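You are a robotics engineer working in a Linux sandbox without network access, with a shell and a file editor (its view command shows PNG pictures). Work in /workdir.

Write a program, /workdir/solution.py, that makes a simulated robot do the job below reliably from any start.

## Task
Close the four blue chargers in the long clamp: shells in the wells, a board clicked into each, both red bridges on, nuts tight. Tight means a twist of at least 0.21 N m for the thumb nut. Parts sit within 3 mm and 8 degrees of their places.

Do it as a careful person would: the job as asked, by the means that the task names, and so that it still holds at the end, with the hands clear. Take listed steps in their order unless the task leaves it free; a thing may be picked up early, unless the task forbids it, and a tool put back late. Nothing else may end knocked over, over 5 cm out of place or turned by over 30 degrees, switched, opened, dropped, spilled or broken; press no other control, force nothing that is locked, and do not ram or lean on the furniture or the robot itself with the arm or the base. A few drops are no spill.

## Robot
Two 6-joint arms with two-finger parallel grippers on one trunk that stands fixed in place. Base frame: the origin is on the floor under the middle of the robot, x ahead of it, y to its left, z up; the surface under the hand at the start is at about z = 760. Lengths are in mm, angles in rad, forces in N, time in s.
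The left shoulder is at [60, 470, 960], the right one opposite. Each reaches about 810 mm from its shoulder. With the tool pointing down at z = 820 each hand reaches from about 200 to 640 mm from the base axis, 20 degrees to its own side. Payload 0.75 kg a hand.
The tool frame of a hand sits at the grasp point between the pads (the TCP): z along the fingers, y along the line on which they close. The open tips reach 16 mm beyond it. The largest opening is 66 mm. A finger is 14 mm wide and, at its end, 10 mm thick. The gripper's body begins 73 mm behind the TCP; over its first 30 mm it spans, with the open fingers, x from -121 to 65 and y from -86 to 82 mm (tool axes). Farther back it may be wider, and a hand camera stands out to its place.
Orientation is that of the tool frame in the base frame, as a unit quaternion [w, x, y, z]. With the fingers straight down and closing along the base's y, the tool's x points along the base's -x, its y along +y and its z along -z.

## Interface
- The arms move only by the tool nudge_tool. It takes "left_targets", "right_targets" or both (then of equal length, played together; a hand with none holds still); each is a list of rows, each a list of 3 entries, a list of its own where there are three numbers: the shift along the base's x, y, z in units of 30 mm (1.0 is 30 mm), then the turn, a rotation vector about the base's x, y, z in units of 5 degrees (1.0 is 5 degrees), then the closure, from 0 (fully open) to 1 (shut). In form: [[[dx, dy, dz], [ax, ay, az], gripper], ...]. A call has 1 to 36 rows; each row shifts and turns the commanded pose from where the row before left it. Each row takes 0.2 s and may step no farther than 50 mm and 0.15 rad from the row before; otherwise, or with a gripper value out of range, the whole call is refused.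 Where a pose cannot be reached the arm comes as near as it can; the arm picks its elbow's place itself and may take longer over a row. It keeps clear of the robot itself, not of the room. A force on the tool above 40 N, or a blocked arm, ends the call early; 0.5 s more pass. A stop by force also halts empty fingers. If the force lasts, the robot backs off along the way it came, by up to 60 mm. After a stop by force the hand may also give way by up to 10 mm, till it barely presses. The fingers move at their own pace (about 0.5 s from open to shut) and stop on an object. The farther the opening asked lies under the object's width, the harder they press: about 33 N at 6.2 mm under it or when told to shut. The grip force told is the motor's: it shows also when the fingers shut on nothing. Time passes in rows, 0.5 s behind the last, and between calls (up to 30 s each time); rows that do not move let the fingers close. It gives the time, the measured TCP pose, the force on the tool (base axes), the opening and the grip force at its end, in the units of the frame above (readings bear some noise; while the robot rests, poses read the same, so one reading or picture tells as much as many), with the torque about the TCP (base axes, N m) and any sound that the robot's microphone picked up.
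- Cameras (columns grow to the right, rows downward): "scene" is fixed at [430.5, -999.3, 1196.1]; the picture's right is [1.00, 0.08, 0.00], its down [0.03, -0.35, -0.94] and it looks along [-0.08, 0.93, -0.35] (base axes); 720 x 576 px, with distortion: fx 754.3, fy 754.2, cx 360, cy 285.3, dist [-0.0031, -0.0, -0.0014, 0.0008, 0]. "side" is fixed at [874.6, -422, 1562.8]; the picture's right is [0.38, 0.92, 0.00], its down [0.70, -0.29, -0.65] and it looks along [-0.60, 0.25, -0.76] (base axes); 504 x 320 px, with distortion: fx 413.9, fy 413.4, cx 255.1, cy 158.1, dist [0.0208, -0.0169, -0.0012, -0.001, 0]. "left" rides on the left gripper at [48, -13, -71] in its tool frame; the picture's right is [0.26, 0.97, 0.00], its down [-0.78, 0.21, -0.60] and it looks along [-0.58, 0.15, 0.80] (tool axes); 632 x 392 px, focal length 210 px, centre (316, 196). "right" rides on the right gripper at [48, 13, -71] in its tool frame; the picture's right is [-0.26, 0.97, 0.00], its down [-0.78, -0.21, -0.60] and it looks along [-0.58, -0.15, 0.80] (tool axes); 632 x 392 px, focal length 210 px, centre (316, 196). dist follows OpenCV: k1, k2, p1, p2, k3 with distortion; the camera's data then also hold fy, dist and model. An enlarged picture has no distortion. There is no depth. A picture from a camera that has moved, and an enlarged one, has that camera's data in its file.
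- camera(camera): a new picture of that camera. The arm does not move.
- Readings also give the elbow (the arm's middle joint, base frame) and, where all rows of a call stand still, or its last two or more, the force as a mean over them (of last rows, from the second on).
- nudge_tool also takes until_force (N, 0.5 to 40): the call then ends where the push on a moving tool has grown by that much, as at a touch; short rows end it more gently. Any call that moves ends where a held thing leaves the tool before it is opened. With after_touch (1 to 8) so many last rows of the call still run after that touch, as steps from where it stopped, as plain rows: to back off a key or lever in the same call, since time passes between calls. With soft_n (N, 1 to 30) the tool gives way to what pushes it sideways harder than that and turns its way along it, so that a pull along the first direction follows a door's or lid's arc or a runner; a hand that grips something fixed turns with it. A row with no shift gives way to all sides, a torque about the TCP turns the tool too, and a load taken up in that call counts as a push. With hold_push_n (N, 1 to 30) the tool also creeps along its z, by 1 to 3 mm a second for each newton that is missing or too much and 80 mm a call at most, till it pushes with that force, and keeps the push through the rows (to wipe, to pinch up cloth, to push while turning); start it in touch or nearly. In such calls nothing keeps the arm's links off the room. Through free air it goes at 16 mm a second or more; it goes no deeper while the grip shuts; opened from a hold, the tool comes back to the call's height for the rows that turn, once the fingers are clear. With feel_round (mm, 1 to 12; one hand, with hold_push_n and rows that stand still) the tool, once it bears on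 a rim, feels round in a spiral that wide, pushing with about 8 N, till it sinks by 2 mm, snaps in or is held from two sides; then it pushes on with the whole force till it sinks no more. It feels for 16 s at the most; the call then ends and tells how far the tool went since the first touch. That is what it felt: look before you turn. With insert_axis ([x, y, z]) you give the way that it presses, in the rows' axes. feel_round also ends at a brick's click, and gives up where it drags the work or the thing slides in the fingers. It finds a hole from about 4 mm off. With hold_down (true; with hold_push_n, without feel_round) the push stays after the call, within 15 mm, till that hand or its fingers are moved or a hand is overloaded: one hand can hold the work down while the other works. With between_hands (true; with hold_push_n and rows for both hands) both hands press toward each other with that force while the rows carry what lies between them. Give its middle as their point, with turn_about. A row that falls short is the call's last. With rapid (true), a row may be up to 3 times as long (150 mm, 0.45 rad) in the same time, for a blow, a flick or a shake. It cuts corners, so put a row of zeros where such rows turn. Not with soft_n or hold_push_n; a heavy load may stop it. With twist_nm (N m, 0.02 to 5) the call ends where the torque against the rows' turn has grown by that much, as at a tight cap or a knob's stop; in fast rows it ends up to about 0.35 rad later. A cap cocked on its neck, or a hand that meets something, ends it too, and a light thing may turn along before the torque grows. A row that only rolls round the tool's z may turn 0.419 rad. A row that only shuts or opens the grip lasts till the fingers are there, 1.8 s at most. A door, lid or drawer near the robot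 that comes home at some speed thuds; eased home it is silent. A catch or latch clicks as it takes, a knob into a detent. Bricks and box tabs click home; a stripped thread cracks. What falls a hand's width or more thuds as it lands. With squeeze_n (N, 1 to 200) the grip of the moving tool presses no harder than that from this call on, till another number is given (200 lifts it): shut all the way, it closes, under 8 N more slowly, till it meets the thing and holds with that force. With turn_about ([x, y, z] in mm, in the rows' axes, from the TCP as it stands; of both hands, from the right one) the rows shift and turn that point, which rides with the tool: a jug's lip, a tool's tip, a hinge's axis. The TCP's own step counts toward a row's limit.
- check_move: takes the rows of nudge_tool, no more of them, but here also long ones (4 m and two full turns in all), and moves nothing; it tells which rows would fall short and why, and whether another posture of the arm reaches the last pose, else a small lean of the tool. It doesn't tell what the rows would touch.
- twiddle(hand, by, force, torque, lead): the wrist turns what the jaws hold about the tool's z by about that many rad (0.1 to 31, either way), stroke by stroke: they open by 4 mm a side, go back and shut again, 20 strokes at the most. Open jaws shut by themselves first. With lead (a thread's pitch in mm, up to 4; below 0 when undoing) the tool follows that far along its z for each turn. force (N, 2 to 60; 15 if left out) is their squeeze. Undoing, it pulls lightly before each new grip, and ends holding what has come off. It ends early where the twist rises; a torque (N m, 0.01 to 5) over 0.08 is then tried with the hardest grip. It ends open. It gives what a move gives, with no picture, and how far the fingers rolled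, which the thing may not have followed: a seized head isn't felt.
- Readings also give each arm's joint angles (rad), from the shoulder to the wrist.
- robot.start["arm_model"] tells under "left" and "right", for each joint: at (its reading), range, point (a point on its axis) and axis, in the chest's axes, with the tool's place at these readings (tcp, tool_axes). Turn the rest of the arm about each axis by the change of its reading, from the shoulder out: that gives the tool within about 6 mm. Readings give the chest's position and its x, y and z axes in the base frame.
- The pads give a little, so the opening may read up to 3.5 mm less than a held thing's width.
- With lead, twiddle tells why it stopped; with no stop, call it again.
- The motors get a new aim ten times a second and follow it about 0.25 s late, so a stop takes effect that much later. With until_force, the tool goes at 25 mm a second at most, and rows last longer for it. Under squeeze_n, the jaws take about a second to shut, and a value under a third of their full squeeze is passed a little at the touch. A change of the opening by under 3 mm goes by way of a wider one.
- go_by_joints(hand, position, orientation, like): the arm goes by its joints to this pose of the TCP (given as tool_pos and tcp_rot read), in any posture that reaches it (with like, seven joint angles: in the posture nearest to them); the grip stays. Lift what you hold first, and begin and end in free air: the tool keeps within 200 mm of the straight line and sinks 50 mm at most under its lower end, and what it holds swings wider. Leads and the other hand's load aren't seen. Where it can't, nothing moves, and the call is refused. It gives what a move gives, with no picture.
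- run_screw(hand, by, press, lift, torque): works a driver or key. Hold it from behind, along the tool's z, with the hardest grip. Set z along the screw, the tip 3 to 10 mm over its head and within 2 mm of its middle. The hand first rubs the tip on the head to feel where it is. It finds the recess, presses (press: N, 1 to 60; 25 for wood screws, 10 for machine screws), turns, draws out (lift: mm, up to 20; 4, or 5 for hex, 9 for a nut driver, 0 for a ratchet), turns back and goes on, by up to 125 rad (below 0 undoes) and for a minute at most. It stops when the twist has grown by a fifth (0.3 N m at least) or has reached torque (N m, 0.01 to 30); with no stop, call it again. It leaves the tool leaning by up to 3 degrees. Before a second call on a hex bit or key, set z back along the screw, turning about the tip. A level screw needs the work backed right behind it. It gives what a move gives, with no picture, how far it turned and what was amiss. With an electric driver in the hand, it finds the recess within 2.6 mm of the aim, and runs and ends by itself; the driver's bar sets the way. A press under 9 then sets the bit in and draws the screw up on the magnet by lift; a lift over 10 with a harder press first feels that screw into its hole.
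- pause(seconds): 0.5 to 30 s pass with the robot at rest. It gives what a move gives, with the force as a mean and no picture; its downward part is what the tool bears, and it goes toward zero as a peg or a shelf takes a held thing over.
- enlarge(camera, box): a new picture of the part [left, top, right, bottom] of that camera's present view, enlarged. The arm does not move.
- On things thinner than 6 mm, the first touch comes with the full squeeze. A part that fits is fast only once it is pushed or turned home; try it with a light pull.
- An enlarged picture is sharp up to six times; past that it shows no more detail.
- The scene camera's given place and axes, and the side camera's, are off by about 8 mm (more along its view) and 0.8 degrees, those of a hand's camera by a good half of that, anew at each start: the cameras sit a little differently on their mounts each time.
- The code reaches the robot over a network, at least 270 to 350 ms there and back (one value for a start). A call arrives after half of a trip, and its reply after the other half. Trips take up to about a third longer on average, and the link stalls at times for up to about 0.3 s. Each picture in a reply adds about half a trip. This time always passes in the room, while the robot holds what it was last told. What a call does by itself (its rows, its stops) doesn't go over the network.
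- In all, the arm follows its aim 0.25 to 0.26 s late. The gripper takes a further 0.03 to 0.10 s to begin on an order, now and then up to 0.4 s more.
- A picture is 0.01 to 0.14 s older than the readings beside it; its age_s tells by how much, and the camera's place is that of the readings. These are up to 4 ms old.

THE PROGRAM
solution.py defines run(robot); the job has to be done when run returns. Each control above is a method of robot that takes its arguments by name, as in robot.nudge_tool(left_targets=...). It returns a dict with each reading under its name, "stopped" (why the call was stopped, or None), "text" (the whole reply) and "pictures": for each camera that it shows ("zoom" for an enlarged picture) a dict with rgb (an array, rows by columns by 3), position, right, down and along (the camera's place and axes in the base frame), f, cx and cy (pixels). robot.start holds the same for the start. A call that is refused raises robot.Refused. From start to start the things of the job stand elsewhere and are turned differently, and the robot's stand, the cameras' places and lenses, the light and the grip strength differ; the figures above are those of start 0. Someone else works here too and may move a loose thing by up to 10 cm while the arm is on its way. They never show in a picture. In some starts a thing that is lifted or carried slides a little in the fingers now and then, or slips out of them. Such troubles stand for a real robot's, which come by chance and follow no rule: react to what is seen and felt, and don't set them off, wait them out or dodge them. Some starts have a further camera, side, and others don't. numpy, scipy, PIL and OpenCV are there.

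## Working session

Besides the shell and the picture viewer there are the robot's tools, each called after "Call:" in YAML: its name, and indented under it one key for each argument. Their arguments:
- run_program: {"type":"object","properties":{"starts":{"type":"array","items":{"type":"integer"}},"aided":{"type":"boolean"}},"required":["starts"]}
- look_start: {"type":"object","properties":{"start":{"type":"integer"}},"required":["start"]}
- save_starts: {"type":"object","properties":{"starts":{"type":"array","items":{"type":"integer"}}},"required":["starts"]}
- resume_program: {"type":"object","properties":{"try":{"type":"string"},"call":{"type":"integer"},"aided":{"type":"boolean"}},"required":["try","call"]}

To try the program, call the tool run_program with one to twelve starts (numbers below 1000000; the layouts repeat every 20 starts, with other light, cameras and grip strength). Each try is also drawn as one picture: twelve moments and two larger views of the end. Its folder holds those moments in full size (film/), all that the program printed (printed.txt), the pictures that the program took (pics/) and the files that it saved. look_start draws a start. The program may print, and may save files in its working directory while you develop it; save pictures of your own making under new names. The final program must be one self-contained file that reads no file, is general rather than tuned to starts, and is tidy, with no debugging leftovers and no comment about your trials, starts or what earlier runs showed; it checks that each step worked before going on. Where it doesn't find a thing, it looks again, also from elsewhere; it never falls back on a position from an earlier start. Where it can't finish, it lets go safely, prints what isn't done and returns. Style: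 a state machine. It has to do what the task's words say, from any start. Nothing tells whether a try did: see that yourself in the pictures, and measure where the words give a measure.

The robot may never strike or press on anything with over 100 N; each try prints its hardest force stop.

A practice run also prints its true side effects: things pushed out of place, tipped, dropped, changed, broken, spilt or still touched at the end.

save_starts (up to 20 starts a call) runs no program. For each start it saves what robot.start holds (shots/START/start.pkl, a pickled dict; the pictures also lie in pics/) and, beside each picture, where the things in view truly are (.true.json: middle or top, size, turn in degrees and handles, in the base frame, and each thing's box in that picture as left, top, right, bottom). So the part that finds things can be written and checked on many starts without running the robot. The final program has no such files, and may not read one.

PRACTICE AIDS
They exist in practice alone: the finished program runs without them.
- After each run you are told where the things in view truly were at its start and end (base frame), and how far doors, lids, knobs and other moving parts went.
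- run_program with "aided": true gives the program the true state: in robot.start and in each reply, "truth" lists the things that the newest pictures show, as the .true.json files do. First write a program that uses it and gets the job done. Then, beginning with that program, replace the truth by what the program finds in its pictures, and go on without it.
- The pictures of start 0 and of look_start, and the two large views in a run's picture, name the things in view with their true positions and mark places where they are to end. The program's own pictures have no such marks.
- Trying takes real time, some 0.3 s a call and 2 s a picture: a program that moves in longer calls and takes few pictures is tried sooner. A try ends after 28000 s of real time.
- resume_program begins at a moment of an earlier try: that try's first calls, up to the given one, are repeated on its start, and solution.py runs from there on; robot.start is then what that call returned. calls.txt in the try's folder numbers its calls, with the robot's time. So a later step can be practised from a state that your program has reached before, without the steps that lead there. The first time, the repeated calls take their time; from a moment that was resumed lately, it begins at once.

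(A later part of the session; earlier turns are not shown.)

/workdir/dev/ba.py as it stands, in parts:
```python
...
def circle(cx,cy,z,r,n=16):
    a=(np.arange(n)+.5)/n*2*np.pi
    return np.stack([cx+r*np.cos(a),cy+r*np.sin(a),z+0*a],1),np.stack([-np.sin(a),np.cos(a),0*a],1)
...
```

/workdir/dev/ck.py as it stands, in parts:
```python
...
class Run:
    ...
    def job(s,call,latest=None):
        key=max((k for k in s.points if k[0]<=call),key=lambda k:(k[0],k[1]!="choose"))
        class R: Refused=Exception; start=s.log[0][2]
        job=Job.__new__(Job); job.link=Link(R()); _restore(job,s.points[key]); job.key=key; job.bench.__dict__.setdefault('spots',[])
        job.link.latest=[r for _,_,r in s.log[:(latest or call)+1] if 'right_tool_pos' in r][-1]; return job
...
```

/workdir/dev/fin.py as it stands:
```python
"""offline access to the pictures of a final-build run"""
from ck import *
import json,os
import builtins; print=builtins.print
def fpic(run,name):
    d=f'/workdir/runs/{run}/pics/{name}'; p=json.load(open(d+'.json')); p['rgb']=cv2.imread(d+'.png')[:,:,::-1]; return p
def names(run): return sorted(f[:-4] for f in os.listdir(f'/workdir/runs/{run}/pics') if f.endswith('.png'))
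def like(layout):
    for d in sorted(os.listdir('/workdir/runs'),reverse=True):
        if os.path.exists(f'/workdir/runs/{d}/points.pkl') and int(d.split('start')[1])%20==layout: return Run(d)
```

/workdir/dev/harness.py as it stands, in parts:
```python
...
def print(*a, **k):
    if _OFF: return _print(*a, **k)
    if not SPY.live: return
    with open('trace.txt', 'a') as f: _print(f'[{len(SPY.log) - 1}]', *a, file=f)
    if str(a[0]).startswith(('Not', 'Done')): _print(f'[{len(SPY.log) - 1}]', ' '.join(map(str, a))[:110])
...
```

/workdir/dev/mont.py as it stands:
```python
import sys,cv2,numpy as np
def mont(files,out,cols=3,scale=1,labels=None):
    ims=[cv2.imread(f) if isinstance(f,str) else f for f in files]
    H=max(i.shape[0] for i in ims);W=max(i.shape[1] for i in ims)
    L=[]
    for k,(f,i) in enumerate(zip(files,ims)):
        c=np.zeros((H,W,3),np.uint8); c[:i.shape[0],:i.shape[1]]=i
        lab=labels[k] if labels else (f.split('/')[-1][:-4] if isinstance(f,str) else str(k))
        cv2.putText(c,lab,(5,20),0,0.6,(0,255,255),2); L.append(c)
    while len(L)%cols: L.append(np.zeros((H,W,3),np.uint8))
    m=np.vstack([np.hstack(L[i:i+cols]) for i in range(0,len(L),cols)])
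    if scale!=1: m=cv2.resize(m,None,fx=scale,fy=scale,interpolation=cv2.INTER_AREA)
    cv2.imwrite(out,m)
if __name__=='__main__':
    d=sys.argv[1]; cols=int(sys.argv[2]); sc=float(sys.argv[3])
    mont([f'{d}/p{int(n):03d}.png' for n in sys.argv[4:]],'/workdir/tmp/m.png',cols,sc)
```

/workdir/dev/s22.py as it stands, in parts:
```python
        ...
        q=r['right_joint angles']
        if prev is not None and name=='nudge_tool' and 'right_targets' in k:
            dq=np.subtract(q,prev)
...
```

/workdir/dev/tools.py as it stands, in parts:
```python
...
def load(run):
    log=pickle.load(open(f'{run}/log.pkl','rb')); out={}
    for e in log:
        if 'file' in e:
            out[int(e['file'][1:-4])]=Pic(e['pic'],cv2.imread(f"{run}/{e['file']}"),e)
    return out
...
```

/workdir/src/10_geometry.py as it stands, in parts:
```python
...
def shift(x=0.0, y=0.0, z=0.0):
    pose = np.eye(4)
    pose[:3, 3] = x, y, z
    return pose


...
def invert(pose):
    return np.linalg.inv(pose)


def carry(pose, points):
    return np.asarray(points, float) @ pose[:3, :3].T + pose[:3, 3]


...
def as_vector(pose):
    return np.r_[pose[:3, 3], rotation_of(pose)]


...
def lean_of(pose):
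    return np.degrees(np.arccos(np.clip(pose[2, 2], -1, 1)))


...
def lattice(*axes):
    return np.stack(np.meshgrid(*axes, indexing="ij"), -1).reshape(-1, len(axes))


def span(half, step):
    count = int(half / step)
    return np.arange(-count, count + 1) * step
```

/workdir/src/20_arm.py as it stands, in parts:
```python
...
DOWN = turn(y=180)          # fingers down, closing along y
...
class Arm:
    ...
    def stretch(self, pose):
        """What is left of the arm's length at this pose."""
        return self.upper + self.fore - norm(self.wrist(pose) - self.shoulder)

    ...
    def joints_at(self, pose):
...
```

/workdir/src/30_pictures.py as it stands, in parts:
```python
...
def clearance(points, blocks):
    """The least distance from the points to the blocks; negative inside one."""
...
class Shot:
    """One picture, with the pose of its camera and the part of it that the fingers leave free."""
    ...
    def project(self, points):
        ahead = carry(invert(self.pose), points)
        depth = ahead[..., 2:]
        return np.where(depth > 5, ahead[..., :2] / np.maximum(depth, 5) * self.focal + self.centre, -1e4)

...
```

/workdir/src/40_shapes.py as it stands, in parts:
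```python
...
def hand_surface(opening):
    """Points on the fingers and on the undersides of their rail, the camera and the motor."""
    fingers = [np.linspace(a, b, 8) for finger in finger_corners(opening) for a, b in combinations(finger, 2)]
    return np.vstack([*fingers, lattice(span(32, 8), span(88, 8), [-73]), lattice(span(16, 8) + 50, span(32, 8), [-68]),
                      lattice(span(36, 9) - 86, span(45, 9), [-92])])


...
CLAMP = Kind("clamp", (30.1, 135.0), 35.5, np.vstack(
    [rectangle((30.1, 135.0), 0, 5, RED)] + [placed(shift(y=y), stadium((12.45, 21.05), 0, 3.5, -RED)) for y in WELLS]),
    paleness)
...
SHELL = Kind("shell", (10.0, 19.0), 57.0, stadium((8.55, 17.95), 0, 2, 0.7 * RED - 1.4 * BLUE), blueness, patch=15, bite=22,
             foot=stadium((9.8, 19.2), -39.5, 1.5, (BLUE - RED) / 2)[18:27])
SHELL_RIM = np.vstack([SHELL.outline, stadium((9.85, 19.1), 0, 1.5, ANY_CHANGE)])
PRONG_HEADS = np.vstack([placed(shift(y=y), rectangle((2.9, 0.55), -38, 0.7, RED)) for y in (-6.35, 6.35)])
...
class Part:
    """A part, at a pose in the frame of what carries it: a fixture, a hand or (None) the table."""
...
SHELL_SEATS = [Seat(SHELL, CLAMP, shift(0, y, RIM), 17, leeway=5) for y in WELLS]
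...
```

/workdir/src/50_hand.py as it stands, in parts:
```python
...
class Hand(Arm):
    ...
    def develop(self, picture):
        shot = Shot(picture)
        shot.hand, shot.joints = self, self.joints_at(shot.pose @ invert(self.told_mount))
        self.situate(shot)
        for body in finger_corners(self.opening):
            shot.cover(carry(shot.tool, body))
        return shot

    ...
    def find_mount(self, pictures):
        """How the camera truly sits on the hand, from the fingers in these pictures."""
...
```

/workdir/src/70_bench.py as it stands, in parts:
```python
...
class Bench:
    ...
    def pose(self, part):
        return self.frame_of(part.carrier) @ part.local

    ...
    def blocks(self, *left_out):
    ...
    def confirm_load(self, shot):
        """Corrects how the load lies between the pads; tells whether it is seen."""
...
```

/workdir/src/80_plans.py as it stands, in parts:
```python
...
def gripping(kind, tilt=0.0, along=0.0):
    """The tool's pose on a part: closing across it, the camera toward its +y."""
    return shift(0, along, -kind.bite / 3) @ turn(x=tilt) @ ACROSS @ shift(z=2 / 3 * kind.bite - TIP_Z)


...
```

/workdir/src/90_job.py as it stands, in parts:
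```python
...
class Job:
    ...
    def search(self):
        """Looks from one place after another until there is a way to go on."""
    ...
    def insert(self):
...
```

View /workdir/tmp/m.png

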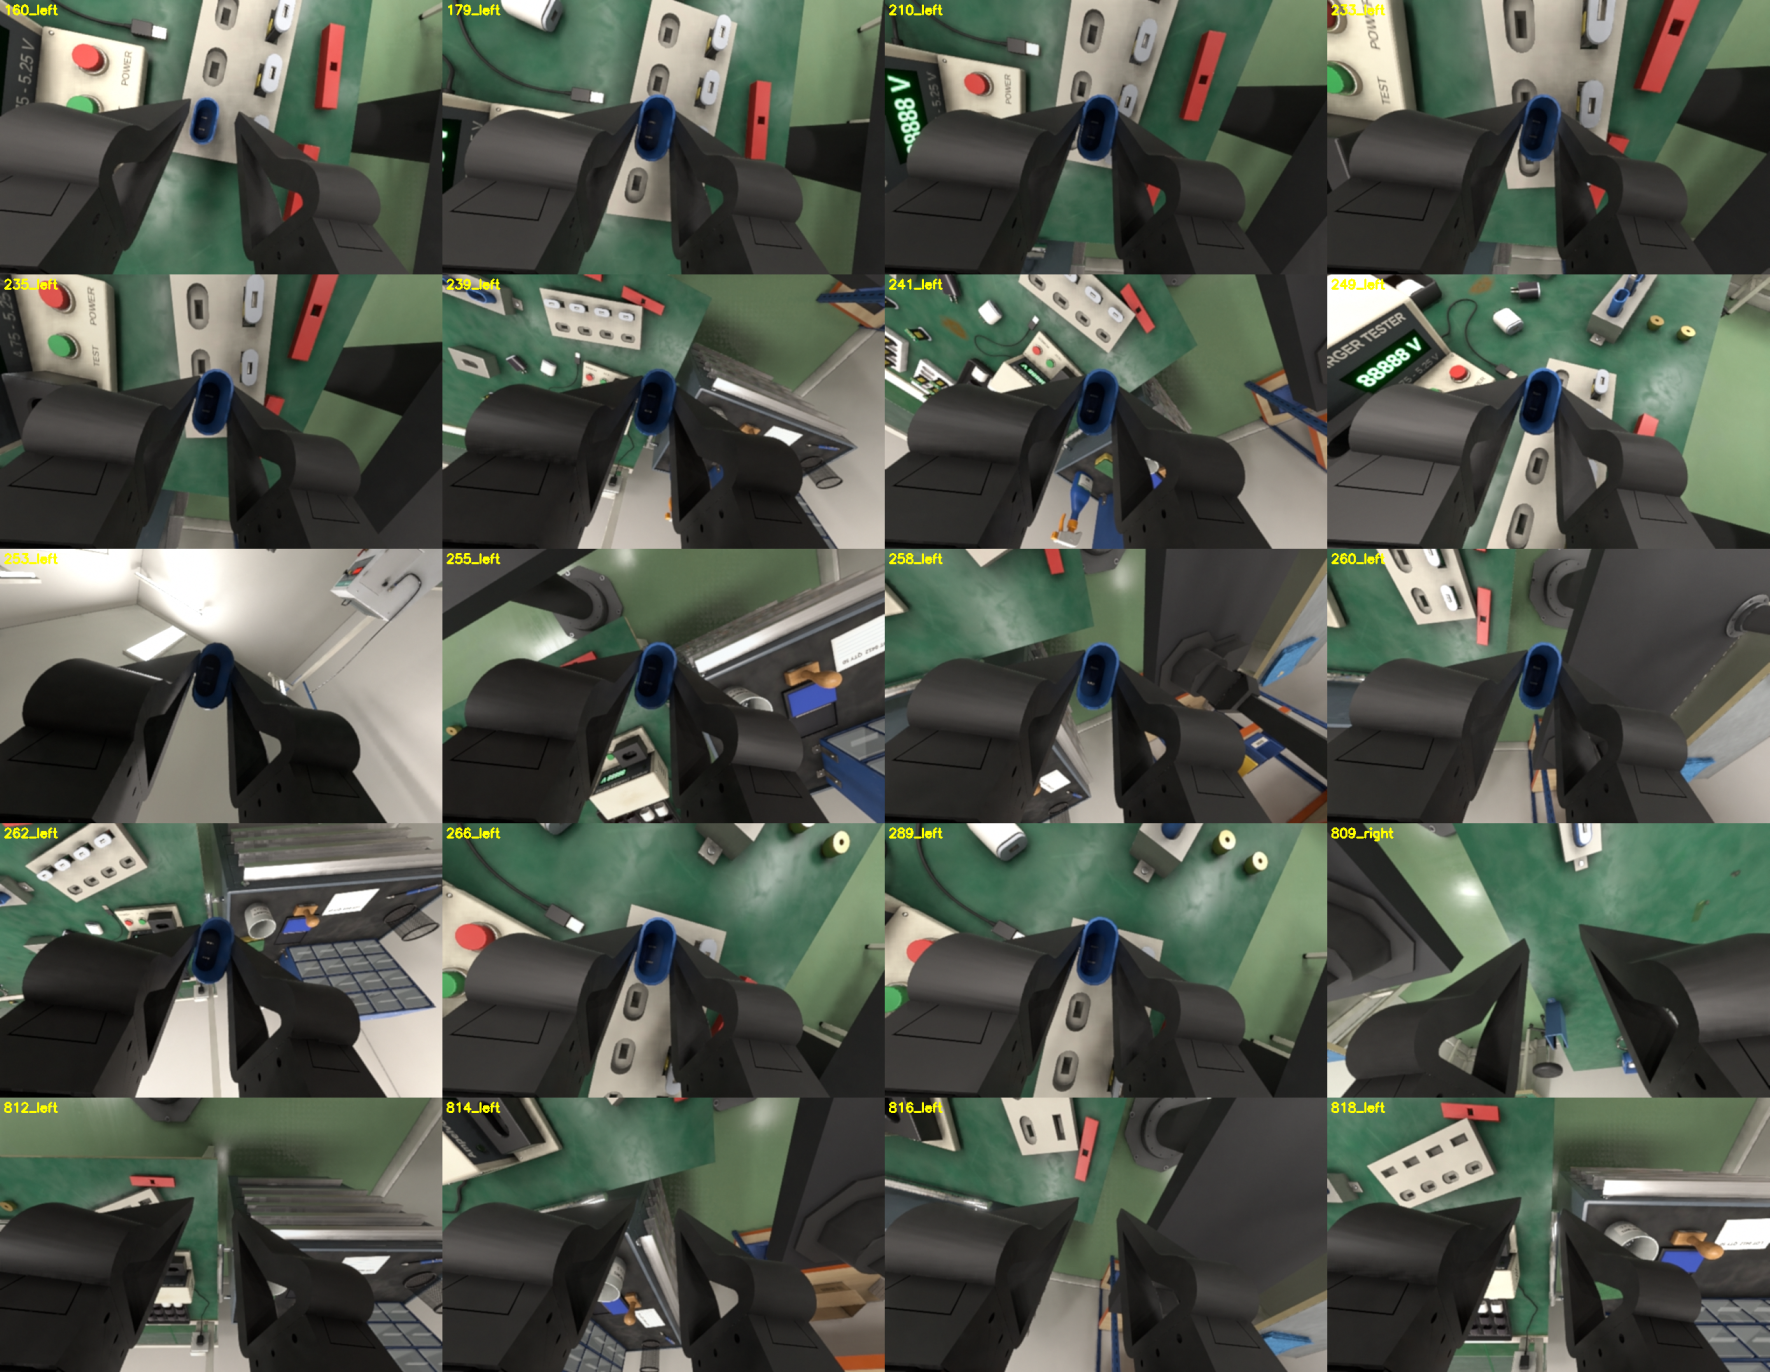

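```bash
cd /workdir/dev; cat > e34.py <<'E'
from fin import *
run=sys.argv[1]; r=like(int(run.split('start')[1])%20); job=r.job(30)
for n in names(run):
    k=int(n[:3]); c=n[4:]
    if c in('left','right') and int(sys.argv[2])<=k<=int(sys.argv[3]):
        h=getattr(job,c); s=Shot(fpic(run,n)); T=s.pose@invert(h.told_mount); print(n,T[:3,3].round(),'lean',round(lean_of(T@DOWN)),'z',T[:3,2].round(2),'q',h.joints_at(T).round(2),'stretch',round(h.stretch(T)))
E
python3 e34.py 047_start1166 150 340; python3 e34.py 047_start1167 290 400; awk '$1>135 && $1<245' ../runs/047_start1166/calls.txt | sed 's/nudge_tool//' | tr '\n' ';'; sed -n 36,46p ../runs/046_start1149/trace.txt | cut -c1-250
```

```text
156_right [ 519. -363.  863.] lean 39 z [ 0.03  0.63 -0.78] q [-0.04  0.54  1.63  0.78  1.12  1.13] stretch 148
160_left [529.  78. 853.] lean 35 z [-0.08 -0.57 -0.82] q [0.52 0.89 0.97 0.64 1.11 1.83] stretch 45
179_left [528.  10. 864.] lean 36 z [-0.06 -0.59 -0.8 ] q [0.62 1.07 0.6  0.59 1.2  2.02] stretch 12
210_left [508.  32. 885.] lean 18 z [-0.02 -0.3  -0.95] q [0.7  1.03 0.49 0.25 1.43 2.24] stretch 7
233_left [479.  69. 836.] lean 14 z [-0.02 -0.24 -0.97] q [0.69 0.84 1.02 0.22 1.15 2.2 ] stretch 51
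235_left [475.  75. 883.] lean 15 z [ 0.01 -0.25 -0.97] q [0.69 0.73 1.06 0.21 1.18 2.23] stretch 56
239_left [ 413.  212. 1171.] lean 1 z [-0.01 -0.02 -1.  ] q [0.62 0.49 0.47 0.03 2.19 0.81] stretch 6
241_left [ 451.  149. 1120.] lean 6 z [ 0.03 -0.1  -0.99] q [0.66 0.71 0.27 0.07 2.08 1.35] stretch 0
249_left [497.  35. 889.] lean 59 z [ 0.43 -0.74 -0.52] q [0.68 0.59 1.64 1.82 0.32 0.99] stretch 151
253_left [ 317.   30. 1422.] lean 94 z [-0.21 -0.97  0.06] q [ 0.69  0.31  0.61  1.33  1.16 -0.6 ] stretch 13
255_left [ 421.  344. 1072.] lean 21 z [-0.32  0.17 -0.93] q [ 0.36  0.34  1.12 -0.05  2.05 -0.28] stretch 63
258_left [ 396.  243. 1046.] lean 24 z [-0.39  0.07 -0.92] q [0.53 0.43 1.07 0.16 2.02 1.79] stretch 57
260_left [ 285.  116. 1041.] lean 11 z [-0.17 -0.08 -0.98] q [0.92 0.22 1.36 0.18 1.6  2.54] stretch 99
262_left [ 365.  314. 1146.] lean 21 z [ 0.34  0.1  -0.94] q [ 0.64 -0.19  1.53 -0.29  1.57  0.37] stretch 130
266_left [517. -41. 847.] lean 32 z [ 0.14 -0.51 -0.85] q [0.76 1.11 0.54 0.32 1.03 2.64] stretch 9
289_left [518. -45. 853.] lean 38 z [ 0.17 -0.59 -0.79] q [0.75 1.01 0.76 0.44 0.83 2.5 ] stretch 24
309_left [520. -45. 852.] lean 39 z [ 0.17 -0.6  -0.78] q [0.75 1.02 0.74 0.45 0.83 2.48] stretch 22
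336_left [519. -45. 846.] lean 37 z [ 0.18 -0.58 -0.79] q [0.76 1.02 0.75 0.42 0.83 2.51] stretch 23
339_right [518. -57. 848.] lean 30 z [-0.2   0.46 -0.86] q [0.57 1.09 0.56 0.53 1.42 1.74] stretch 10
291_right [ 455. -282.  850.] lean 30 z [ 0.01  0.51 -0.86] q [0.22 0.4  1.87 0.69 0.87 1.3 ] stretch 199
294_left [474. 232. 855.] lean 5 z [-0.05 -0.08 -1.  ] q [0.48 0.55 1.47 0.1  1.13 1.93] stretch 118
310_left [472.  57. 856.] lean 4 z [-0.01 -0.07 -1.  ] q [0.77 0.94 0.75 0.06 1.42 2.26] stretch 23
332_left [478.  58. 853.] lean 4 z [-0.01 -0.07 -1.  ] q [0.76 0.97 0.7  0.06 1.44 2.27] stretch 19
335_right [470.  46. 839.] lean 33 z [-0.01  0.54 -0.84] q [0.78 1.02 0.75 0.48 1.01 2.14] stretch 23
353_right [457. -82. 858.] lean 35 z [ 0.02  0.57 -0.82] q [0.61 0.6  1.49 0.7  0.78 1.71] stretch 123
373_right [456. -80. 849.] lean 34 z [ 0.01  0.56 -0.83] q [0.61 0.63 1.48 0.7  0.78 1.71] stretch 120
385_right [456. -81. 839.] lean 34 z [-0.01  0.56 -0.83] q [0.61 0.65 1.47 0.7  0.8  1.7 ] stretch 118
398_right [456. -80. 843.] lean 34 z [ 0.    0.56 -0.83] q [0.61 0.64 1.48 0.7  0.78 1.71] stretch 120
136 228.5 s ;137 230.0 s ;138 231.5 s ;139 232.9 s ;140 234.4 s ;141 235.9 s ;142 237.3 s ;143 239.1 s ;144 240.5 s ;145 242.0 s ;146 243.4 s ;147 244.8 s ;148 249.5 s ;149 250.0 s camera;150 250.6 s enlarge;151 252.6 s ;152 254.1 s ;153 255.7 s ;154 257.4 s ;155 258.9 s ;156 260.3 s ;157 261.8 s ;158 263.2 s ;159 264.7 s ;160 266.1 s ;161 267.6 s ;162 269.1 s ;163 270.7 s ;164 272.2 s ;165 273.6 s ;166 275.4 s ;167 276.8 s ;168 278.3 s ;169 279.8 s ;170 281.2 s ;171 282.7 s ;172 284.3 s ;173 285.9 s ;174 287.4 s ;175 288.8 s ;176 290.3 s ;177 290.6 s camera;178 291.3 s enlarge;179 292.9 s ;180 294.4 s ;181 295.8 s ;182 297.3 s ;183 298.8 s ;184 300.2 s ;185 301.7 s ;186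 303.1 s ;187 304.7 s ;188 306.1 s ;189 307.8 s ;190 309.3 s ;191 310.7 s ;192 312.2 s ;193 313.7 s ;194 315.1 s ;195 316.6 s ;196 318.2 s ;197 319.9 s ;198 320.3 s camera;199 322.4 s ;200 322.8 s camera;201 323.6 s enlarge;202 329.1 s ;203 329.5 s camera;204 332.8 s ;205 333.2 s camera;206 333.9 s enlarge;207 338.1 s ;208 339.5 s ;209 341.0 s ;210 342.5 s ;211 348.2 s ;212 348.6 s camera;213 349.7 s enlarge;214 358.0 s ;215 359.1 s ;216 359.4 s camera;217 365.3 s ;218 365.6 s camera;219 371.2 s ;220 371.5 s camera;221 375.8 s ;222 376.2 s camera;223 382.1 s ;224 382.4 s camera;225 390.5 s ;226 396.9 s ;227 397.3 s camera;228 398.1 s enlarge;229 399.8 s ;230 401.2 s ;231 402.7 s ;232 404.2 s ;233 405.7 s ;234 407.1 s ;235 408.9 s ;236 410.3 s ;237 411.8 s ;238 413.2 s ;239 414.8 s ;240 416.2 s ;241 417.7 s ;242 419.1 s ;243 420.6 s ;244 422.2 s ;[227]    confirm p27 shell True s1.00/46 moved (0.5 0.8 -0.2 0.1 -0.1 0.1) at (0.6 -100.2 25.8) 
[227] == 3 shell left cost 38 tilt 36 along -1 from (471 244 822) to clamp (0 101 26)
[230]    confirm p28 shell True s1.00/46 moved (-0.2 0.0 -0.7 -0.0 -0.1 0.1) at (26.8 90.0 32.3) 
[238]    lower n8 met=False [-0.9 0.5 z18.8 F2] [-2.1 0.4 z13.9 F3] [-0.1 0.0 z11.2 F2] [-0.0 0.1 z8.8 F2] [-0.8 0.1 z5.0 F2] [-0.5 0.0 z1.9 F3] [-1.4 0.0 z-1.7 F2]
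[245]    zoom (-0.2 0.4 1.0 -1.5 0.9 -0.5)
[245]    load p30 True s0.89/46 slid (0.7 0.3 2.0 -0.2 1.0 -0.5) w19.7 
[263]    lower n18 met=True [1.1 -0.3 z21.6 F2] [0.5 0.3 z16.3 F1] [0.1 0.4 z13.3 F1] [0.2 0.1 z12.3 F2] [1.0 -0.9 z11.8 F4] [1.3 -1.7 z11.9 F6] [1.3 -2.3 z11.7 F9]
[264] Trouble: the left arm was stopped: stopped in row 1 (left hand): the force on the tool passed its limit at 40 N (the readings are from after the stop); the commanded pose is now the measured one.
[268] == 3 shell right cost 6 tilt 0 along 0 from (455 -81 822) to clamp (0 101 26)
[271]    confirm p31 shell True s1.00/46 moved (-0.4 0.3 -0.3 0.2 -0.0 0.2) at (0.7 99.5 25.7) 
[280]    lower n9 met=False [-0.8 -1.1 z11.2 F2] [-0.7 -0.7 z8.8 F2] [-2.3 -0.8 z3.0 F-0] [0.0 -1.4 z2.8 F1] [0.9 -1.1 z3.2 F2] [-0.3 0.1 z2.7 F1] [0.4 0.6 z-0.8 F0]
```

```bash
cd /workdir/dev; cat > e35.py <<'E'
from fin import *
run='047_start1166'; r=like(6); job=r.job(10**6); h=job.left
start=[fpic(run,n) for n in ('000_left','003_left')]
job.link.latest=dict(job.link.latest); job.link.latest['left_width']=66.0
print(as_vector(invert(h.told_mount)@h.mount)); h.mount=h.find_mount(start).pose; print(as_vector(invert(h.told_mount)@h.mount))
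job.link.latest['left_width']=19.7
ims=[]
for tilt0 in (36,):
  part=Part(SHELL,h,invert(gripping(SHELL,tilt0))); h.load=part
  for n,z in (('179_left','180_zoom'),('210_left','211_zoom'),('233_left',None),('235_left','236_zoom'),('241_left','242_zoom'),('249_left','250_zoom'),('266_left','267_zoom'),('289_left','290_zoom')):
    part.local=invert(gripping(SHELL,tilt0)); b=part.local
    sh=h.develop(fpic(run,n)); zs=[]
    def cu(px): zs.append(h.develop(fpic(run,z or '236_zoom'))); return zs[-1]
    h.close_up=cu
    ok=job.bench.confirm_load(sh); print(n,ok,round(sh.last.support,2),as_vector(invert(b)@part.local).round(1))
    if z:
        zz=h.develop(fpic(run,z)); im=np.ascontiguousarray((255*(zz.rgb/255)**0.6).astype(np.uint8)[:,:,::-1])
        for pose,col in ((zz.tool@b,(0,255,0)),(zz.tool@part.local,(0,0,255))):
            for p in zz.project(carry(pose,np.vstack([SHELL_RIM,PRONG_HEADS])[:,:3])): cv2.circle(im,(int(p[0]),int(p[1])),1,col,-1)
        ims.append(im)
mont(ims[:6],'/workdir/tmp/m.png',3,1)
E
python3 e35.py; cd ..; cat runs/0[34]*/trace.txt | grep -B1 "load p.*w\(19\|20\|18\)\.[0-9]" | grep -c zoom
```

```text
[-0.8  -0.97  8.55 -0.35  0.31  0.47]
[ 5.65  2.82 -4.35 -0.09  0.22 -0.23]
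   load p0 False s0.00/0 slid (0.0 -0.0 0.0 0.0 0.0 0.0) w19.7 notray
179_left False 0.0 [ 0. -0.  0.  0.  0.  0.]
   load p0 False s0.00/0 slid (0.0 -0.0 0.0 0.0 0.0 0.0) w19.7 notray
210_left False 0.0 [ 0. -0.  0.  0.  0.  0.]
   load p0 False s0.00/0 slid (0.0 -0.0 0.0 0.0 0.0 0.0) w19.7 notray
233_left False 0.0 [ 0. -0.  0.  0.  0.  0.]
   load p0 False s0.00/0 slid (0.0 -0.0 0.0 0.0 0.0 0.0) w19.7 notray
235_left False 0.0 [ 0. -0.  0.  0.  0.  0.]
   load p0 False s0.00/0 slid (0.0 -0.0 0.0 0.0 0.0 0.0) w19.7 notray
241_left False 0.0 [ 0. -0.  0.  0.  0.  0.]
   load p0 False s0.00/0 slid (0.0 -0.0 0.0 0.0 0.0 0.0) w19.7 notray
249_left False 0.0 [ 0. -0.  0.  0.  0.  0.]
   load p0 False s0.00/0 slid (0.0 -0.0 0.0 0.0 0.0 0.0) w19.7 notray
266_left False 0.0 [ 0. -0.  0.  0.  0.  0.]
   load p0 False s0.00/0 slid (0.0 -0.0 0.0 0.0 0.0 0.0) w19.7 notray
289_left False 0.0 [ 0. -0.  0.  0.  0.  0.]
195
```

View /workdir/tmp/m.png

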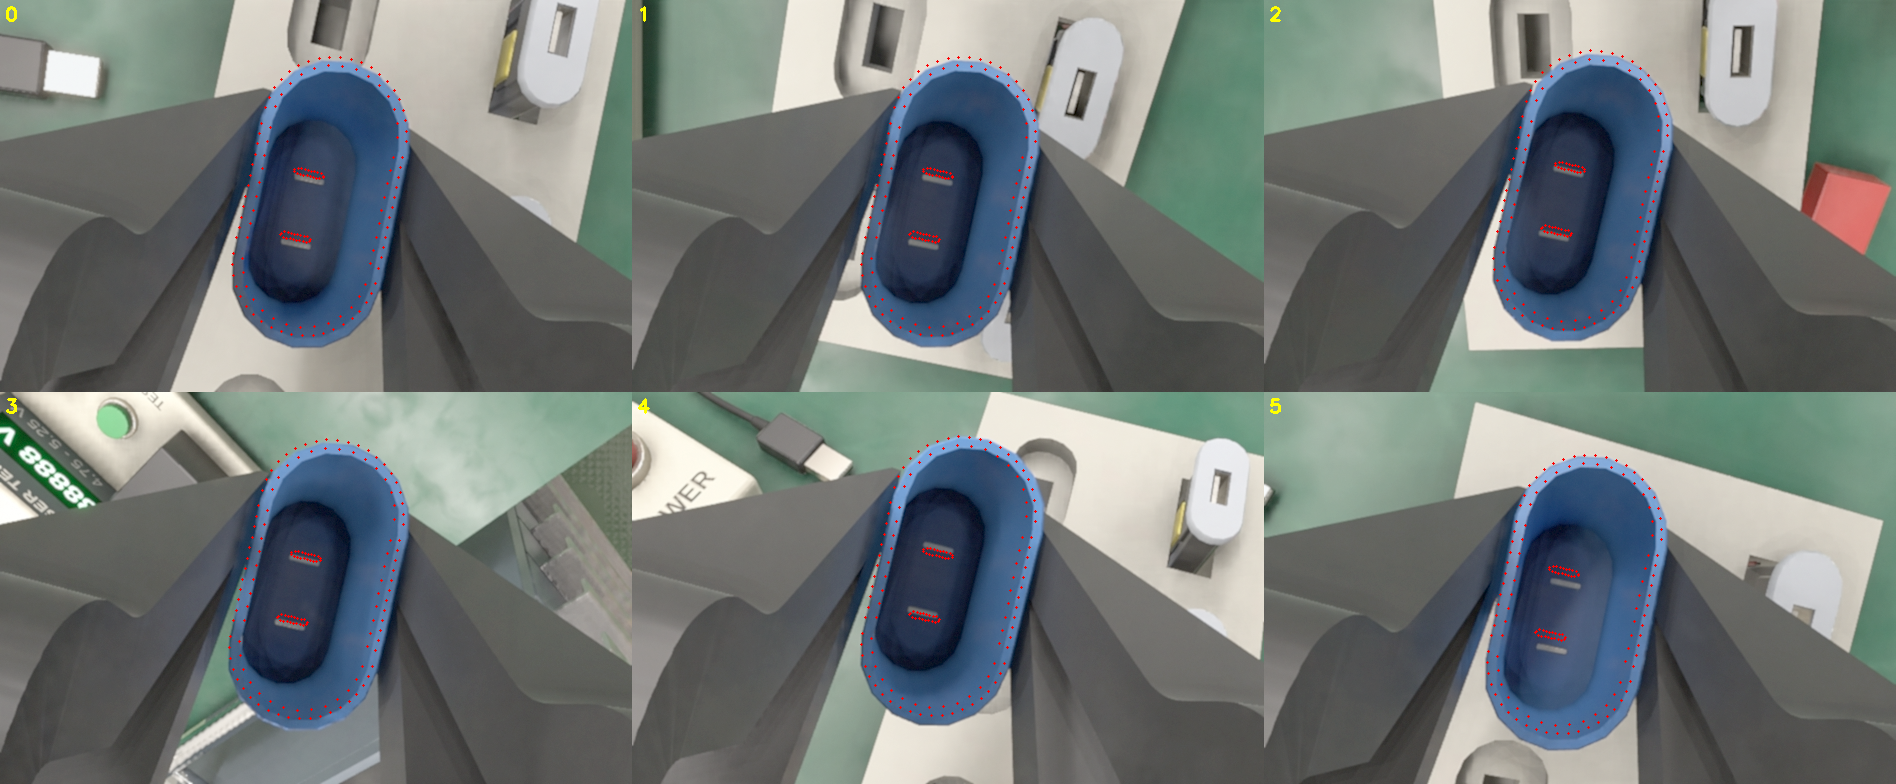

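```bash
cd /workdir/dev; cat >> fin.py <<'E'
def at(h,pic,width):
    T=Shot(pic).pose@invert(h.told_mount); x,y,z,w=Rotation.from_matrix(T[:3,:3]).as_quat()
    h.link.latest={**h.link.latest,f'{h.name}_tool_pos':T[:3,3].tolist(),f'{h.name}_tcp_rot':[w,x,y,z],f'{h.name}_width':width}
    return h.develop(pic)
E
cat > e35.py <<'E'
from fin import *
run='047_start1166'; r=like(6); job=r.job(10**6); h=job.left
start=[fpic(run,n) for n in ('000_left','003_left')]
job.link.latest=dict(job.link.latest); job.link.latest['left_width']=66.0
st=json.load(open('/workdir/runs/'+run+'/pics/000_left.json'))
h.mount=h.find_mount(start).pose; print(as_vector(invert(h.told_mount)@h.mount))
for tilt0 in (32,36,40):
  part=Part(SHELL,h,invert(gripping(SHELL,tilt0))); h.load=part
  for n,z in (('179_left','180_zoom'),('210_left','211_zoom'),('235_left','236_zoom'),('241_left','242_zoom'),('249_left','250_zoom'),('266_left','267_zoom'),('289_left','290_zoom')):
    part.local=invert(gripping(SHELL,tilt0)); b=part.local
    sh=at(h,fpic(run,n),19.7); zs=[]
    def cu(px): zs.append(h.develop(fpic(run,z or '236_zoom'))); return zs[-1]
    h.close_up=cu
    ok=job.bench.confirm_load(sh)
E
python3 e35.py; cd ..; python3 - <<'E'
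import re,glob,numpy as np,collections
st=collections.defaultdict(list)
for f in sorted(glob.glob('runs/03[1-9]*/trace.txt')+glob.glob('runs/04*/trace.txt')):
    cur=None;zoom=False;first=False
    for l in open(f):
        m=re.search(r'== \d+ (\w+( \w+)?) (left|right) cost \d+ tilt (\d+)',l)
        if m: cur=(m[1],int(m[4])); first=True
        if ' zoom ' in l: zoom=True
        m=re.search(r'load p\d+ (\w+) s(\S+)/\d+ slid \((.*?)\)',l)
        if m and cur:
            v=list(map(float,m[3].split()))
            if m[1]=='True': st[cur[0],cur[1]//8*8,first].append(v+[zoom])
            if abs(v[3])>6 and cur[0] in('shell','board'): print(f,cur,first,zoom,l.strip())
            zoom=False; first=False
for k in sorted(st):
    a=np.array(st[k]); print(k,len(a),'zoomed',int(a[:,6].sum()),'swivel mean %.1f sd %.1f max %.1f'%(a[:,3].mean(),a[:,3].std(),abs(a[:,3]).max()),'y sd %.1f max %.1f'%(a[:,1].std(),abs(a[:,1]).max()),'z sd %.1f max %.1f'%(a[:,2].std(),abs(a[:,2]).max()))
E
```

```text
[ 5.65  2.82 -4.35 -0.09  0.22 -0.23]
   load p0 True s0.66/46 slid (0.3 0.3 -5.9 15.7 -0.0 0.2) w19.7 notray
   load p0 True s0.64/46 slid (0.4 0.0 -4.6 13.5 -0.0 0.1) w19.7 notray
   load p0 True s0.59/46 slid (0.4 -0.5 -1.8 6.9 0.0 -0.0) w19.7 notray
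   zoom (-0.1 0.5 1.3 -3.2 1.0 -0.7)
   load p0 True s0.82/46 slid (0.2 -0.1 2.1 -3.9 1.0 -0.7) w19.7 notray
   zoom (-0.1 -0.4 2.8 -10.9 1.2 -1.1)
   load p0 True s0.77/46 slid (0.5 -1.2 2.1 -1.4 1.3 -1.0) w19.7 notray
   zoom (-0.0 -0.7 1.1 6.7 0.0 0.5)
   load p0 True s0.73/46 slid (0.5 0.5 1.6 -7.1 0.2 0.7) w19.7 notray
   zoom (-0.1 0.2 1.3 1.2 0.2 0.6)
   load p0 True s0.81/46 slid (0.4 0.6 2.8 -7.5 0.3 0.9) w19.7 notray
   zoom (-0.3 -0.3 2.4 -8.8 0.5 -2.6)
   load p0 True s0.75/46 slid (0.2 1.4 0.9 -22.7 0.2 -2.6) w19.7 notray
   zoom (-0.3 -0.0 3.2 4.0 0.4 -0.4)
   load p0 True s0.75/46 slid (0.2 0.3 2.6 -2.6 0.4 -0.4) w19.7 notray
   zoom (-0.1 -0.2 2.1 -0.5 1.0 -0.6)
   load p0 True s0.74/46 slid (0.3 -1.2 2.5 0.2 1.0 -0.7) w19.7 notray
   zoom (-0.1 0.4 1.4 -1.8 1.0 -0.6)
   load p0 True s0.82/46 slid (0.2 -0.7 2.0 0.1 1.1 -0.7) w19.7 notray
   zoom (-0.1 -0.7 2.6 -6.7 1.2 -1.1)
   load p0 True s0.77/46 slid (0.5 -1.8 1.9 2.6 1.3 -1.0) w19.7 notray
   zoom (0.0 -0.9 0.9 8.3 0.0 0.5)
   load p0 True s0.75/46 slid (0.5 -0.1 1.6 -3.2 0.1 0.7) w19.7 notray
   zoom (-0.1 -0.1 1.3 3.3 0.2 0.6)
   load p0 True s0.81/46 slid (0.4 -0.1 2.8 -3.5 0.3 0.9) w19.7 notray
   zoom (-0.3 -0.4 2.1 -7.6 0.5 -2.4)
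   load p0 True s0.74/46 slid (0.2 0.8 1.0 -18.7 0.3 -2.5) w19.7 notray
   load p0 True s0.76/46 slid (0.5 0.2 -0.6 -7.6 0.0 -0.1) w19.7 notray
   zoom (-0.1 -0.4 1.9 1.9 1.0 -0.5)
   load p0 True s0.74/46 slid (0.3 -1.9 2.4 4.2 1.1 -0.6) w19.7 notray
   zoom (-0.1 0.3 1.4 -0.4 1.0 -0.5)
   load p0 True s0.82/46 slid (0.2 -1.4 2.0 4.1 1.1 -0.7) w19.7 notray
   zoom (-0.2 0.0 0.7 3.8 -0.6 -1.2)
   load p0 True s0.62/46 slid (-0.0 1.2 -16.7 -16.0 -0.8 -1.1) w19.7 notray
   zoom (0.0 -0.9 0.6 9.4 -0.0 0.5)
   load p0 True s0.75/46 slid (0.5 -0.7 1.6 0.8 0.1 0.7) w19.7 notray
   zoom (-0.1 -0.6 1.3 6.4 0.2 0.7)
   load p0 True s0.81/46 slid (0.4 -0.8 2.7 0.5 0.3 0.9) w19.7 notray
runs/036_start203/trace.txt ('shell', 0) False False [968]    load p112 True s0.70/53 slid (-1.1 -4.5 -7.2 -6.7 0.0 0.3) w19.3
('board', 0, False) 72 zoomed 0 swivel mean -0.1 sd 0.4 max 2.1 y sd 0.3 max 0.7 z sd 0.6 max 2.0
('board', 0, True) 190 zoomed 3 swivel mean 0.2 sd 0.8 max 4.3 y sd 0.4 max 1.3 z sd 1.3 max 7.8
('board', 8, False) 7 zoomed 0 swivel mean 0.1 sd 0.5 max 1.2 y sd 0.2 max 0.4 z sd 0.3 max 0.7
('board', 8, True) 53 zoomed 2 swivel mean 0.4 sd 0.7 max 2.3 y sd 0.4 max 1.3 z sd 1.6 max 8.3
('board', 16, False) 4 zoomed 0 swivel mean -0.3 sd 0.4 max 0.9 y sd 0.2 max 0.3 z sd 0.3 max 0.6
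('board', 16, True) 36 zoomed 0 swivel mean 0.5 sd 1.1 max 3.5 y sd 0.6 max 2.7 z sd 1.3 max 5.2
('board', 24, False) 6 zoomed 0 swivel mean 0.7 sd 1.2 max 2.3 y sd 0.3 max 0.4 z sd 0.3 max 0.9
('board', 24, True) 9 zoomed 1 swivel mean -0.5 sd 0.8 max 1.9 y sd 0.3 max 0.6 z sd 0.5 max 1.8
('bridge', 0, False) 4 zoomed 0 swivel mean -0.0 sd 0.4 max 0.6 y sd 0.2 max 0.2 z sd 0.3 max 0.6
('bridge', 0, True) 118 zoomed 0 swivel mean -0.0 sd 0.4 max 1.3 y sd 0.5 max 2.1 z sd 1.4 max 7.5
('bridge', 8, True) 10 zoomed 0 swivel mean 0.4 sd 0.4 max 0.9 y sd 0.6 max 1.3 z sd 0.7 max 1.4
('bridge', 16, False) 1 zoomed 0 swivel mean 0.3 sd 0.0 max 0.3 y sd 0.0 max 0.4 z sd 0.0 max 0.3
('bridge', 16, True) 3 zoomed 0 swivel mean -0.2 sd 0.2 max 0.4 y sd 0.2 max 0.8 z sd 0.1 max 0.9
('bridge', 24, True) 2 zoomed 0 swivel mean -0.5 sd 0.7 max 1.2 y sd 0.0 max 0.3 z sd 1.5 max 5.3
('bridge', 32, True) 1 zoomed 0 swivel mean -0.3 sd 0.0 max 0.3 y sd 0.0 max 0.4 z sd 0.0 max 1.2
('edgewise bridge', 0, True) 2 zoomed 0 swivel mean -0.5 sd 0.2 max 0.7 y sd 0.2 max 0.6 z sd 2.0 max 3.8
('edgewise bridge', 8, True) 2 zoomed 0 swivel mean -3.9 sd 3.1 max 7.1 y sd 0.6 max 1.0 z sd 0.5 max 2.3
('edgewise nut', 0, True) 8 zoomed 0 swivel mean 2.7 sd 1.2 max 5.0 y sd 1.0 max 2.7 z sd 0.9 max 1.7
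('nut', 0, False) 6 zoomed 0 swivel mean 2.5 sd 5.7 max 15.2 y sd 1.4 max 3.4 z sd 1.6 max 3.8
('nut', 0, True) 92 zoomed 0 swivel mean 0.4 sd 1.0 max 3.2 y sd 0.5 max 1.6 z sd 1.4 max 10.3
('nut', 8, True) 2 zoomed 0 swivel mean 2.7 sd 2.9 max 5.6 y sd 0.8 max 1.7 z sd 0.2 max 1.7
('nut', 16, True) 4 zoomed 0 swivel mean 0.4 sd 0.6 max 1.4 y sd 0.7 max 1.1 z sd 0.7 max 1.0
('shell', 0, False) 117 zoomed 5 swivel mean -0.0 sd 0.7 max 6.7 y sd 0.5 max 4.5 z sd 0.9 max 7.2
('shell', 0, True) 125 zoomed 51 swivel mean -0.3 sd 0.6 max 5.1 y sd 0.5 max 2.9 z sd 1.1 max 5.1
('shell', 8, False) 30 zoomed 19 swivel mean 0.0 sd 0.2 max 0.6 y sd 0.2 max 0.5 z sd 0.9 max 2.6
('shell', 8, True) 64 zoomed 52 swivel mean -0.3 sd 0.7 max 2.7 y sd 0.6 max 1.5 z sd 1.2 max 4.1
('shell', 16, False) 43 zoomed 3 swivel mean 0.1 sd 1.7 max 5.9 y sd 0.3 max 1.0 z sd 1.0 max 5.7
('shell', 16, True) 68 zoomed 49 swivel mean -0.3 sd 1.2 max 4.2 y sd 0.6 max 1.9 z sd 1.2 max 5.6
('shell', 24, False) 2 zoomed 2 swivel mean 0.1 sd 0.1 max 0.2 y sd 0.2 max 0.4 z sd 0.5 max 1.6
('shell', 24, True) 13 zoomed 9 swivel mean 0.0 sd 0.7 max 2.0 y sd 0.6 max 1.2 z sd 2.2 max 5.4
('shell', 32, False) 24 zoomed 7 swivel mean -0.2 sd 1.0 max 3.3 y sd 0.2 max 0.6 z sd 0.8 max 2.2
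('shell', 32, True) 33 zoomed 27 swivel mean 0.2 sd 0.8 max 2.9 y sd 0.5 max 1.4 z sd 2.3 max 7.1
('shell', 40, False) 1 zoomed 1 swivel mean -1.2 sd 0.0 max 1.2 y sd 0.0 max 0.2 z sd 0.0 max 0.1
('shell', 40, True) 5 zoomed 4 swivel mean 0.2 sd 0.2 max 0.5 y sd 0.5 max 0.7 z sd 0.5 max 1.8
('upturned nut', 0, True) 30 zoomed 0 swivel mean -0.9 sd 0.7 max 2.3 y sd 0.4 max 1.2 z sd 0.8 max 2.4
```

```bash
cd /workdir/dev; cat > e36.py <<'E'
from fin import *
r=like(7); job=r.job(10**6); b=job.bench; h=job.right
b.parts=[p for p in b.parts if p.kind is SHELL and abs(p.local[1,3]-101)>5]
bl=b.blocks(); print(len(bl), b.atlas.pose(CLAMP)[:3,3])
side=lattice([-122],span(45,9),np.arange(-92,-150,-6))
for tilt in (28,32,34,36,40):
    out=[]
    for s in (0,5,10,15,20,25):
        T=b.pose(SHELL_SEATS[0])@shift(z=s)@gripping(SHELL,tilt)
        out.append(f'{s}: {clearance(carry(T,hand_surface(SHELL.opening)),bl):.1f}/{clearance(carry(T,side),bl):.1f}')
    print(tilt,*out,sep='  ')
print(h.offsets*57.3)
E
python3 e36.py; cd ..; grep -h "shell right cost.*tilt \(28\|3.\|4.\) .*clamp" runs/03[1-9]*/trace.txt runs/04*/trace.txt -H | cut -c1-150; python3 - <<'E'
import sys,glob; sys.path.insert(0,'dev')
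from mont import mont
import cv2
a=cv2.imread('runs/047_start1167/film/08_821s.png'); print(a.shape)
b=cv2.imread('start0/pics/000_scene.png'); c=cv2.imread('runs/047_start1166/film/03_'+glob.glob('runs/047_start1166/film/03_*')[0].split('03_')[-1])
mont([a,c],'tmp/m.png',2,1.3)
E
```

```text
7 [ 465.91 -186.44  795.5 ]
28  0: 6.4/5.8  5: 10.0/8.0  10: 10.5/10.5  15: 13.0/13.0  20: 16.5/16.6  25: 18.1/20.8
32  0: 6.8/-1.0  5: 8.6/2.2  10: 8.6/3.6  15: 8.6/6.1  20: 9.0/9.0  25: 11.5/11.5
34  0: 6.7/-2.8  5: 8.2/-1.9  10: 8.2/1.5  15: 8.2/2.7  20: 8.2/5.3  25: 8.5/8.5
36  0: 3.5/-2.8  5: 6.8/-2.8  10: 7.9/-2.6  15: 7.9/0.9  20: 7.9/1.9  25: 7.9/4.8
40  0: -1.1/-3.5  5: -1.1/-3.5  10: 3.3/-3.5  15: 6.3/-3.5  20: 8.0/-3.5  25: 8.0/0.0
[-2.22  0.02 -0.21  3.09  0.43 -0.78]
runs/031_start166/trace.txt:[87] == 2 shell right cost 37 tilt 36 along -1 from (532 3 822) to clamp (0 -29 26)
runs/031_start166/trace.txt:[181] == 3 shell right cost 36 tilt 36 along -1 from (530 2 822) to clamp (0 -101 26)
runs/031_start167/trace.txt:[10] == 0 shell right cost 36 tilt 32 along -1 from (477 49 822) to clamp (0 29 26)
runs/031_start167/trace.txt:[113] == 1 shell right cost 38 tilt 32 along -1 from (482 42 823) to clamp (0 -29 26)
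runs/031_start167/trace.txt:[209] == 2 shell right cost 38 tilt 28 along -1 from (482 41 823) to clamp (0 -101 26)
runs/031_start167/trace.txt:[318] == 3 shell right cost 36 tilt 28 along -1 from (479 41 823) to clamp (0 101 26)
runs/031_start169/trace.txt:[10] == 0 shell right cost 39 tilt 36 along -1 from (467 68 822) to clamp (0 29 26)
runs/033_start162/trace.txt:[53] == 1 shell right cost 37 tilt 36 along -1 from (474 70 822) to clamp (0 29 26)
runs/033_start166/trace.txt:[89] == 2 shell right cost 37 tilt 36 along -1 from (534 2 822) to clamp (0 -29 26)
runs/033_start166/trace.txt:[210] == 3 shell right cost 36 tilt 36 along -1 from (530 3 822) to clamp (0 -101 26)
runs/033_start169/trace.txt:[10] == 0 shell right cost 39 tilt 36 along -1 from (468 68 822) to clamp (0 29 26)
runs/033_start169/trace.txt:[113] == 1 shell right cost 40 tilt 40 along -1 from (477 66 821) to clamp (0 -29 26)
runs/033_start169/trace.txt:[188] == 2 shell right cost 40 tilt 36 along -1 from (477 62 821) to clamp (0 -101 26)
runs/034_start187/trace.txt:[10] == 0 shell right cost 36 tilt 32 along -1 from (478 47 822) to clamp (0 29 26)
runs/034_start187/trace.txt:[101] == 1 shell right cost 37 tilt 28 along -1 from (482 42 822) to clamp (0 -29 26)
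runs/034_start187/trace.txt:[182] == 2 shell right cost 36 tilt 32 along -1 from (483 43 822) to clamp (0 -101 26)
runs/034_start187/trace.txt:[281] == 3 shell right cost 36 tilt 32 along -1 from (483 42 822) to clamp (0 101 26)
runs/034_start197/trace.txt:[214] == 3 shell right cost 28 tilt 28 along -1 from (422 77 822) to clamp (0 -101 26)
runs/039_start1002/trace.txt:[52] == 1 shell right cost 37 tilt 36 along -1 from (473 71 822) to clamp (0 29 26)
runs/039_start1006/trace.txt:[105] == 2 shell right cost 37 tilt 36 along -1 from (536 0 822) to clamp (0 -29 26)
runs/039_start1006/trace.txt:[201] == 3 shell right cost 36 tilt 36 along -1 from (530 3 822) to clamp (0 -101 26)
runs/039_start1007/trace.txt:[10] == 0 shell right cost 34 tilt 32 along -1 from (461 58 822) to clamp (0 29 26)
runs/039_start1007/trace.txt:[126] == 1 shell right cost 42 tilt 28 along -1 from (483 41 820) to clamp (0 -29 26)
runs/039_start1007/trace.txt:[142] == 1 shell right cost 35 tilt 32 along -1 from (482 42 821) to clamp (0 -29 26)
runs/039_start1007/trace.txt:[227] == 2 shell right cost 35 tilt 32 along -1 from (483 42 820) to clamp (0 -101 26)
runs/039_start1007/trace.txt:[352] == 3 shell right cost 45 tilt 28 along -1 from (483 38 820) to clamp (0 101 26)
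runs/039_start1009/trace.txt:[10] == 0 shell right cost 41 tilt 36 along -1 from (471 67 822) to clamp (0 29 26)
runs/039_start1009/trace.txt:[97] == 1 shell right cost 41 tilt 36 along -1 from (475 64 821) to clamp (0 -29 26)
runs/039_start1009/trace.txt:[190] == 2 shell right cost 40 tilt 36 along -1 from (475 63 821) to clamp (0 -101 26)
runs/046_start1142/trace.txt:[59] == 1 shell right cost 37 tilt 36 along -1 from (470 74 822) to clamp (0 -29 26)
runs/046_start1146/trace.txt:[85] == 2 shell right cost 40 tilt 36 along -1 from (535 4 822) to clamp (0 -29 26)
runs/046_start1147/trace.txt:[10] == 0 shell right cost 35 tilt 32 along -1 from (477 46 822) to clamp (0 29 26)
runs/046_start1147/trace.txt:[111] == 1 shell right cost 37 tilt 32 along -1 from (483 45 822) to clamp (0 -29 26)
runs/046_start1147/trace.txt:[207] == 2 shell right cost 39 tilt 32 along -1 from (483 42 822) to clamp (0 -101 26)
runs/046_start1149/trace.txt:[10] == 0 shell right cost 40 tilt 36 along -1 from (469 67 822) to clamp (0 29 26)
runs/046_start1149/trace.txt:[189] == 2 shell right cost 38 tilt 36 along -1 from (473 64 821) to clamp (0 -101 26)
(400, 640, 3)
```

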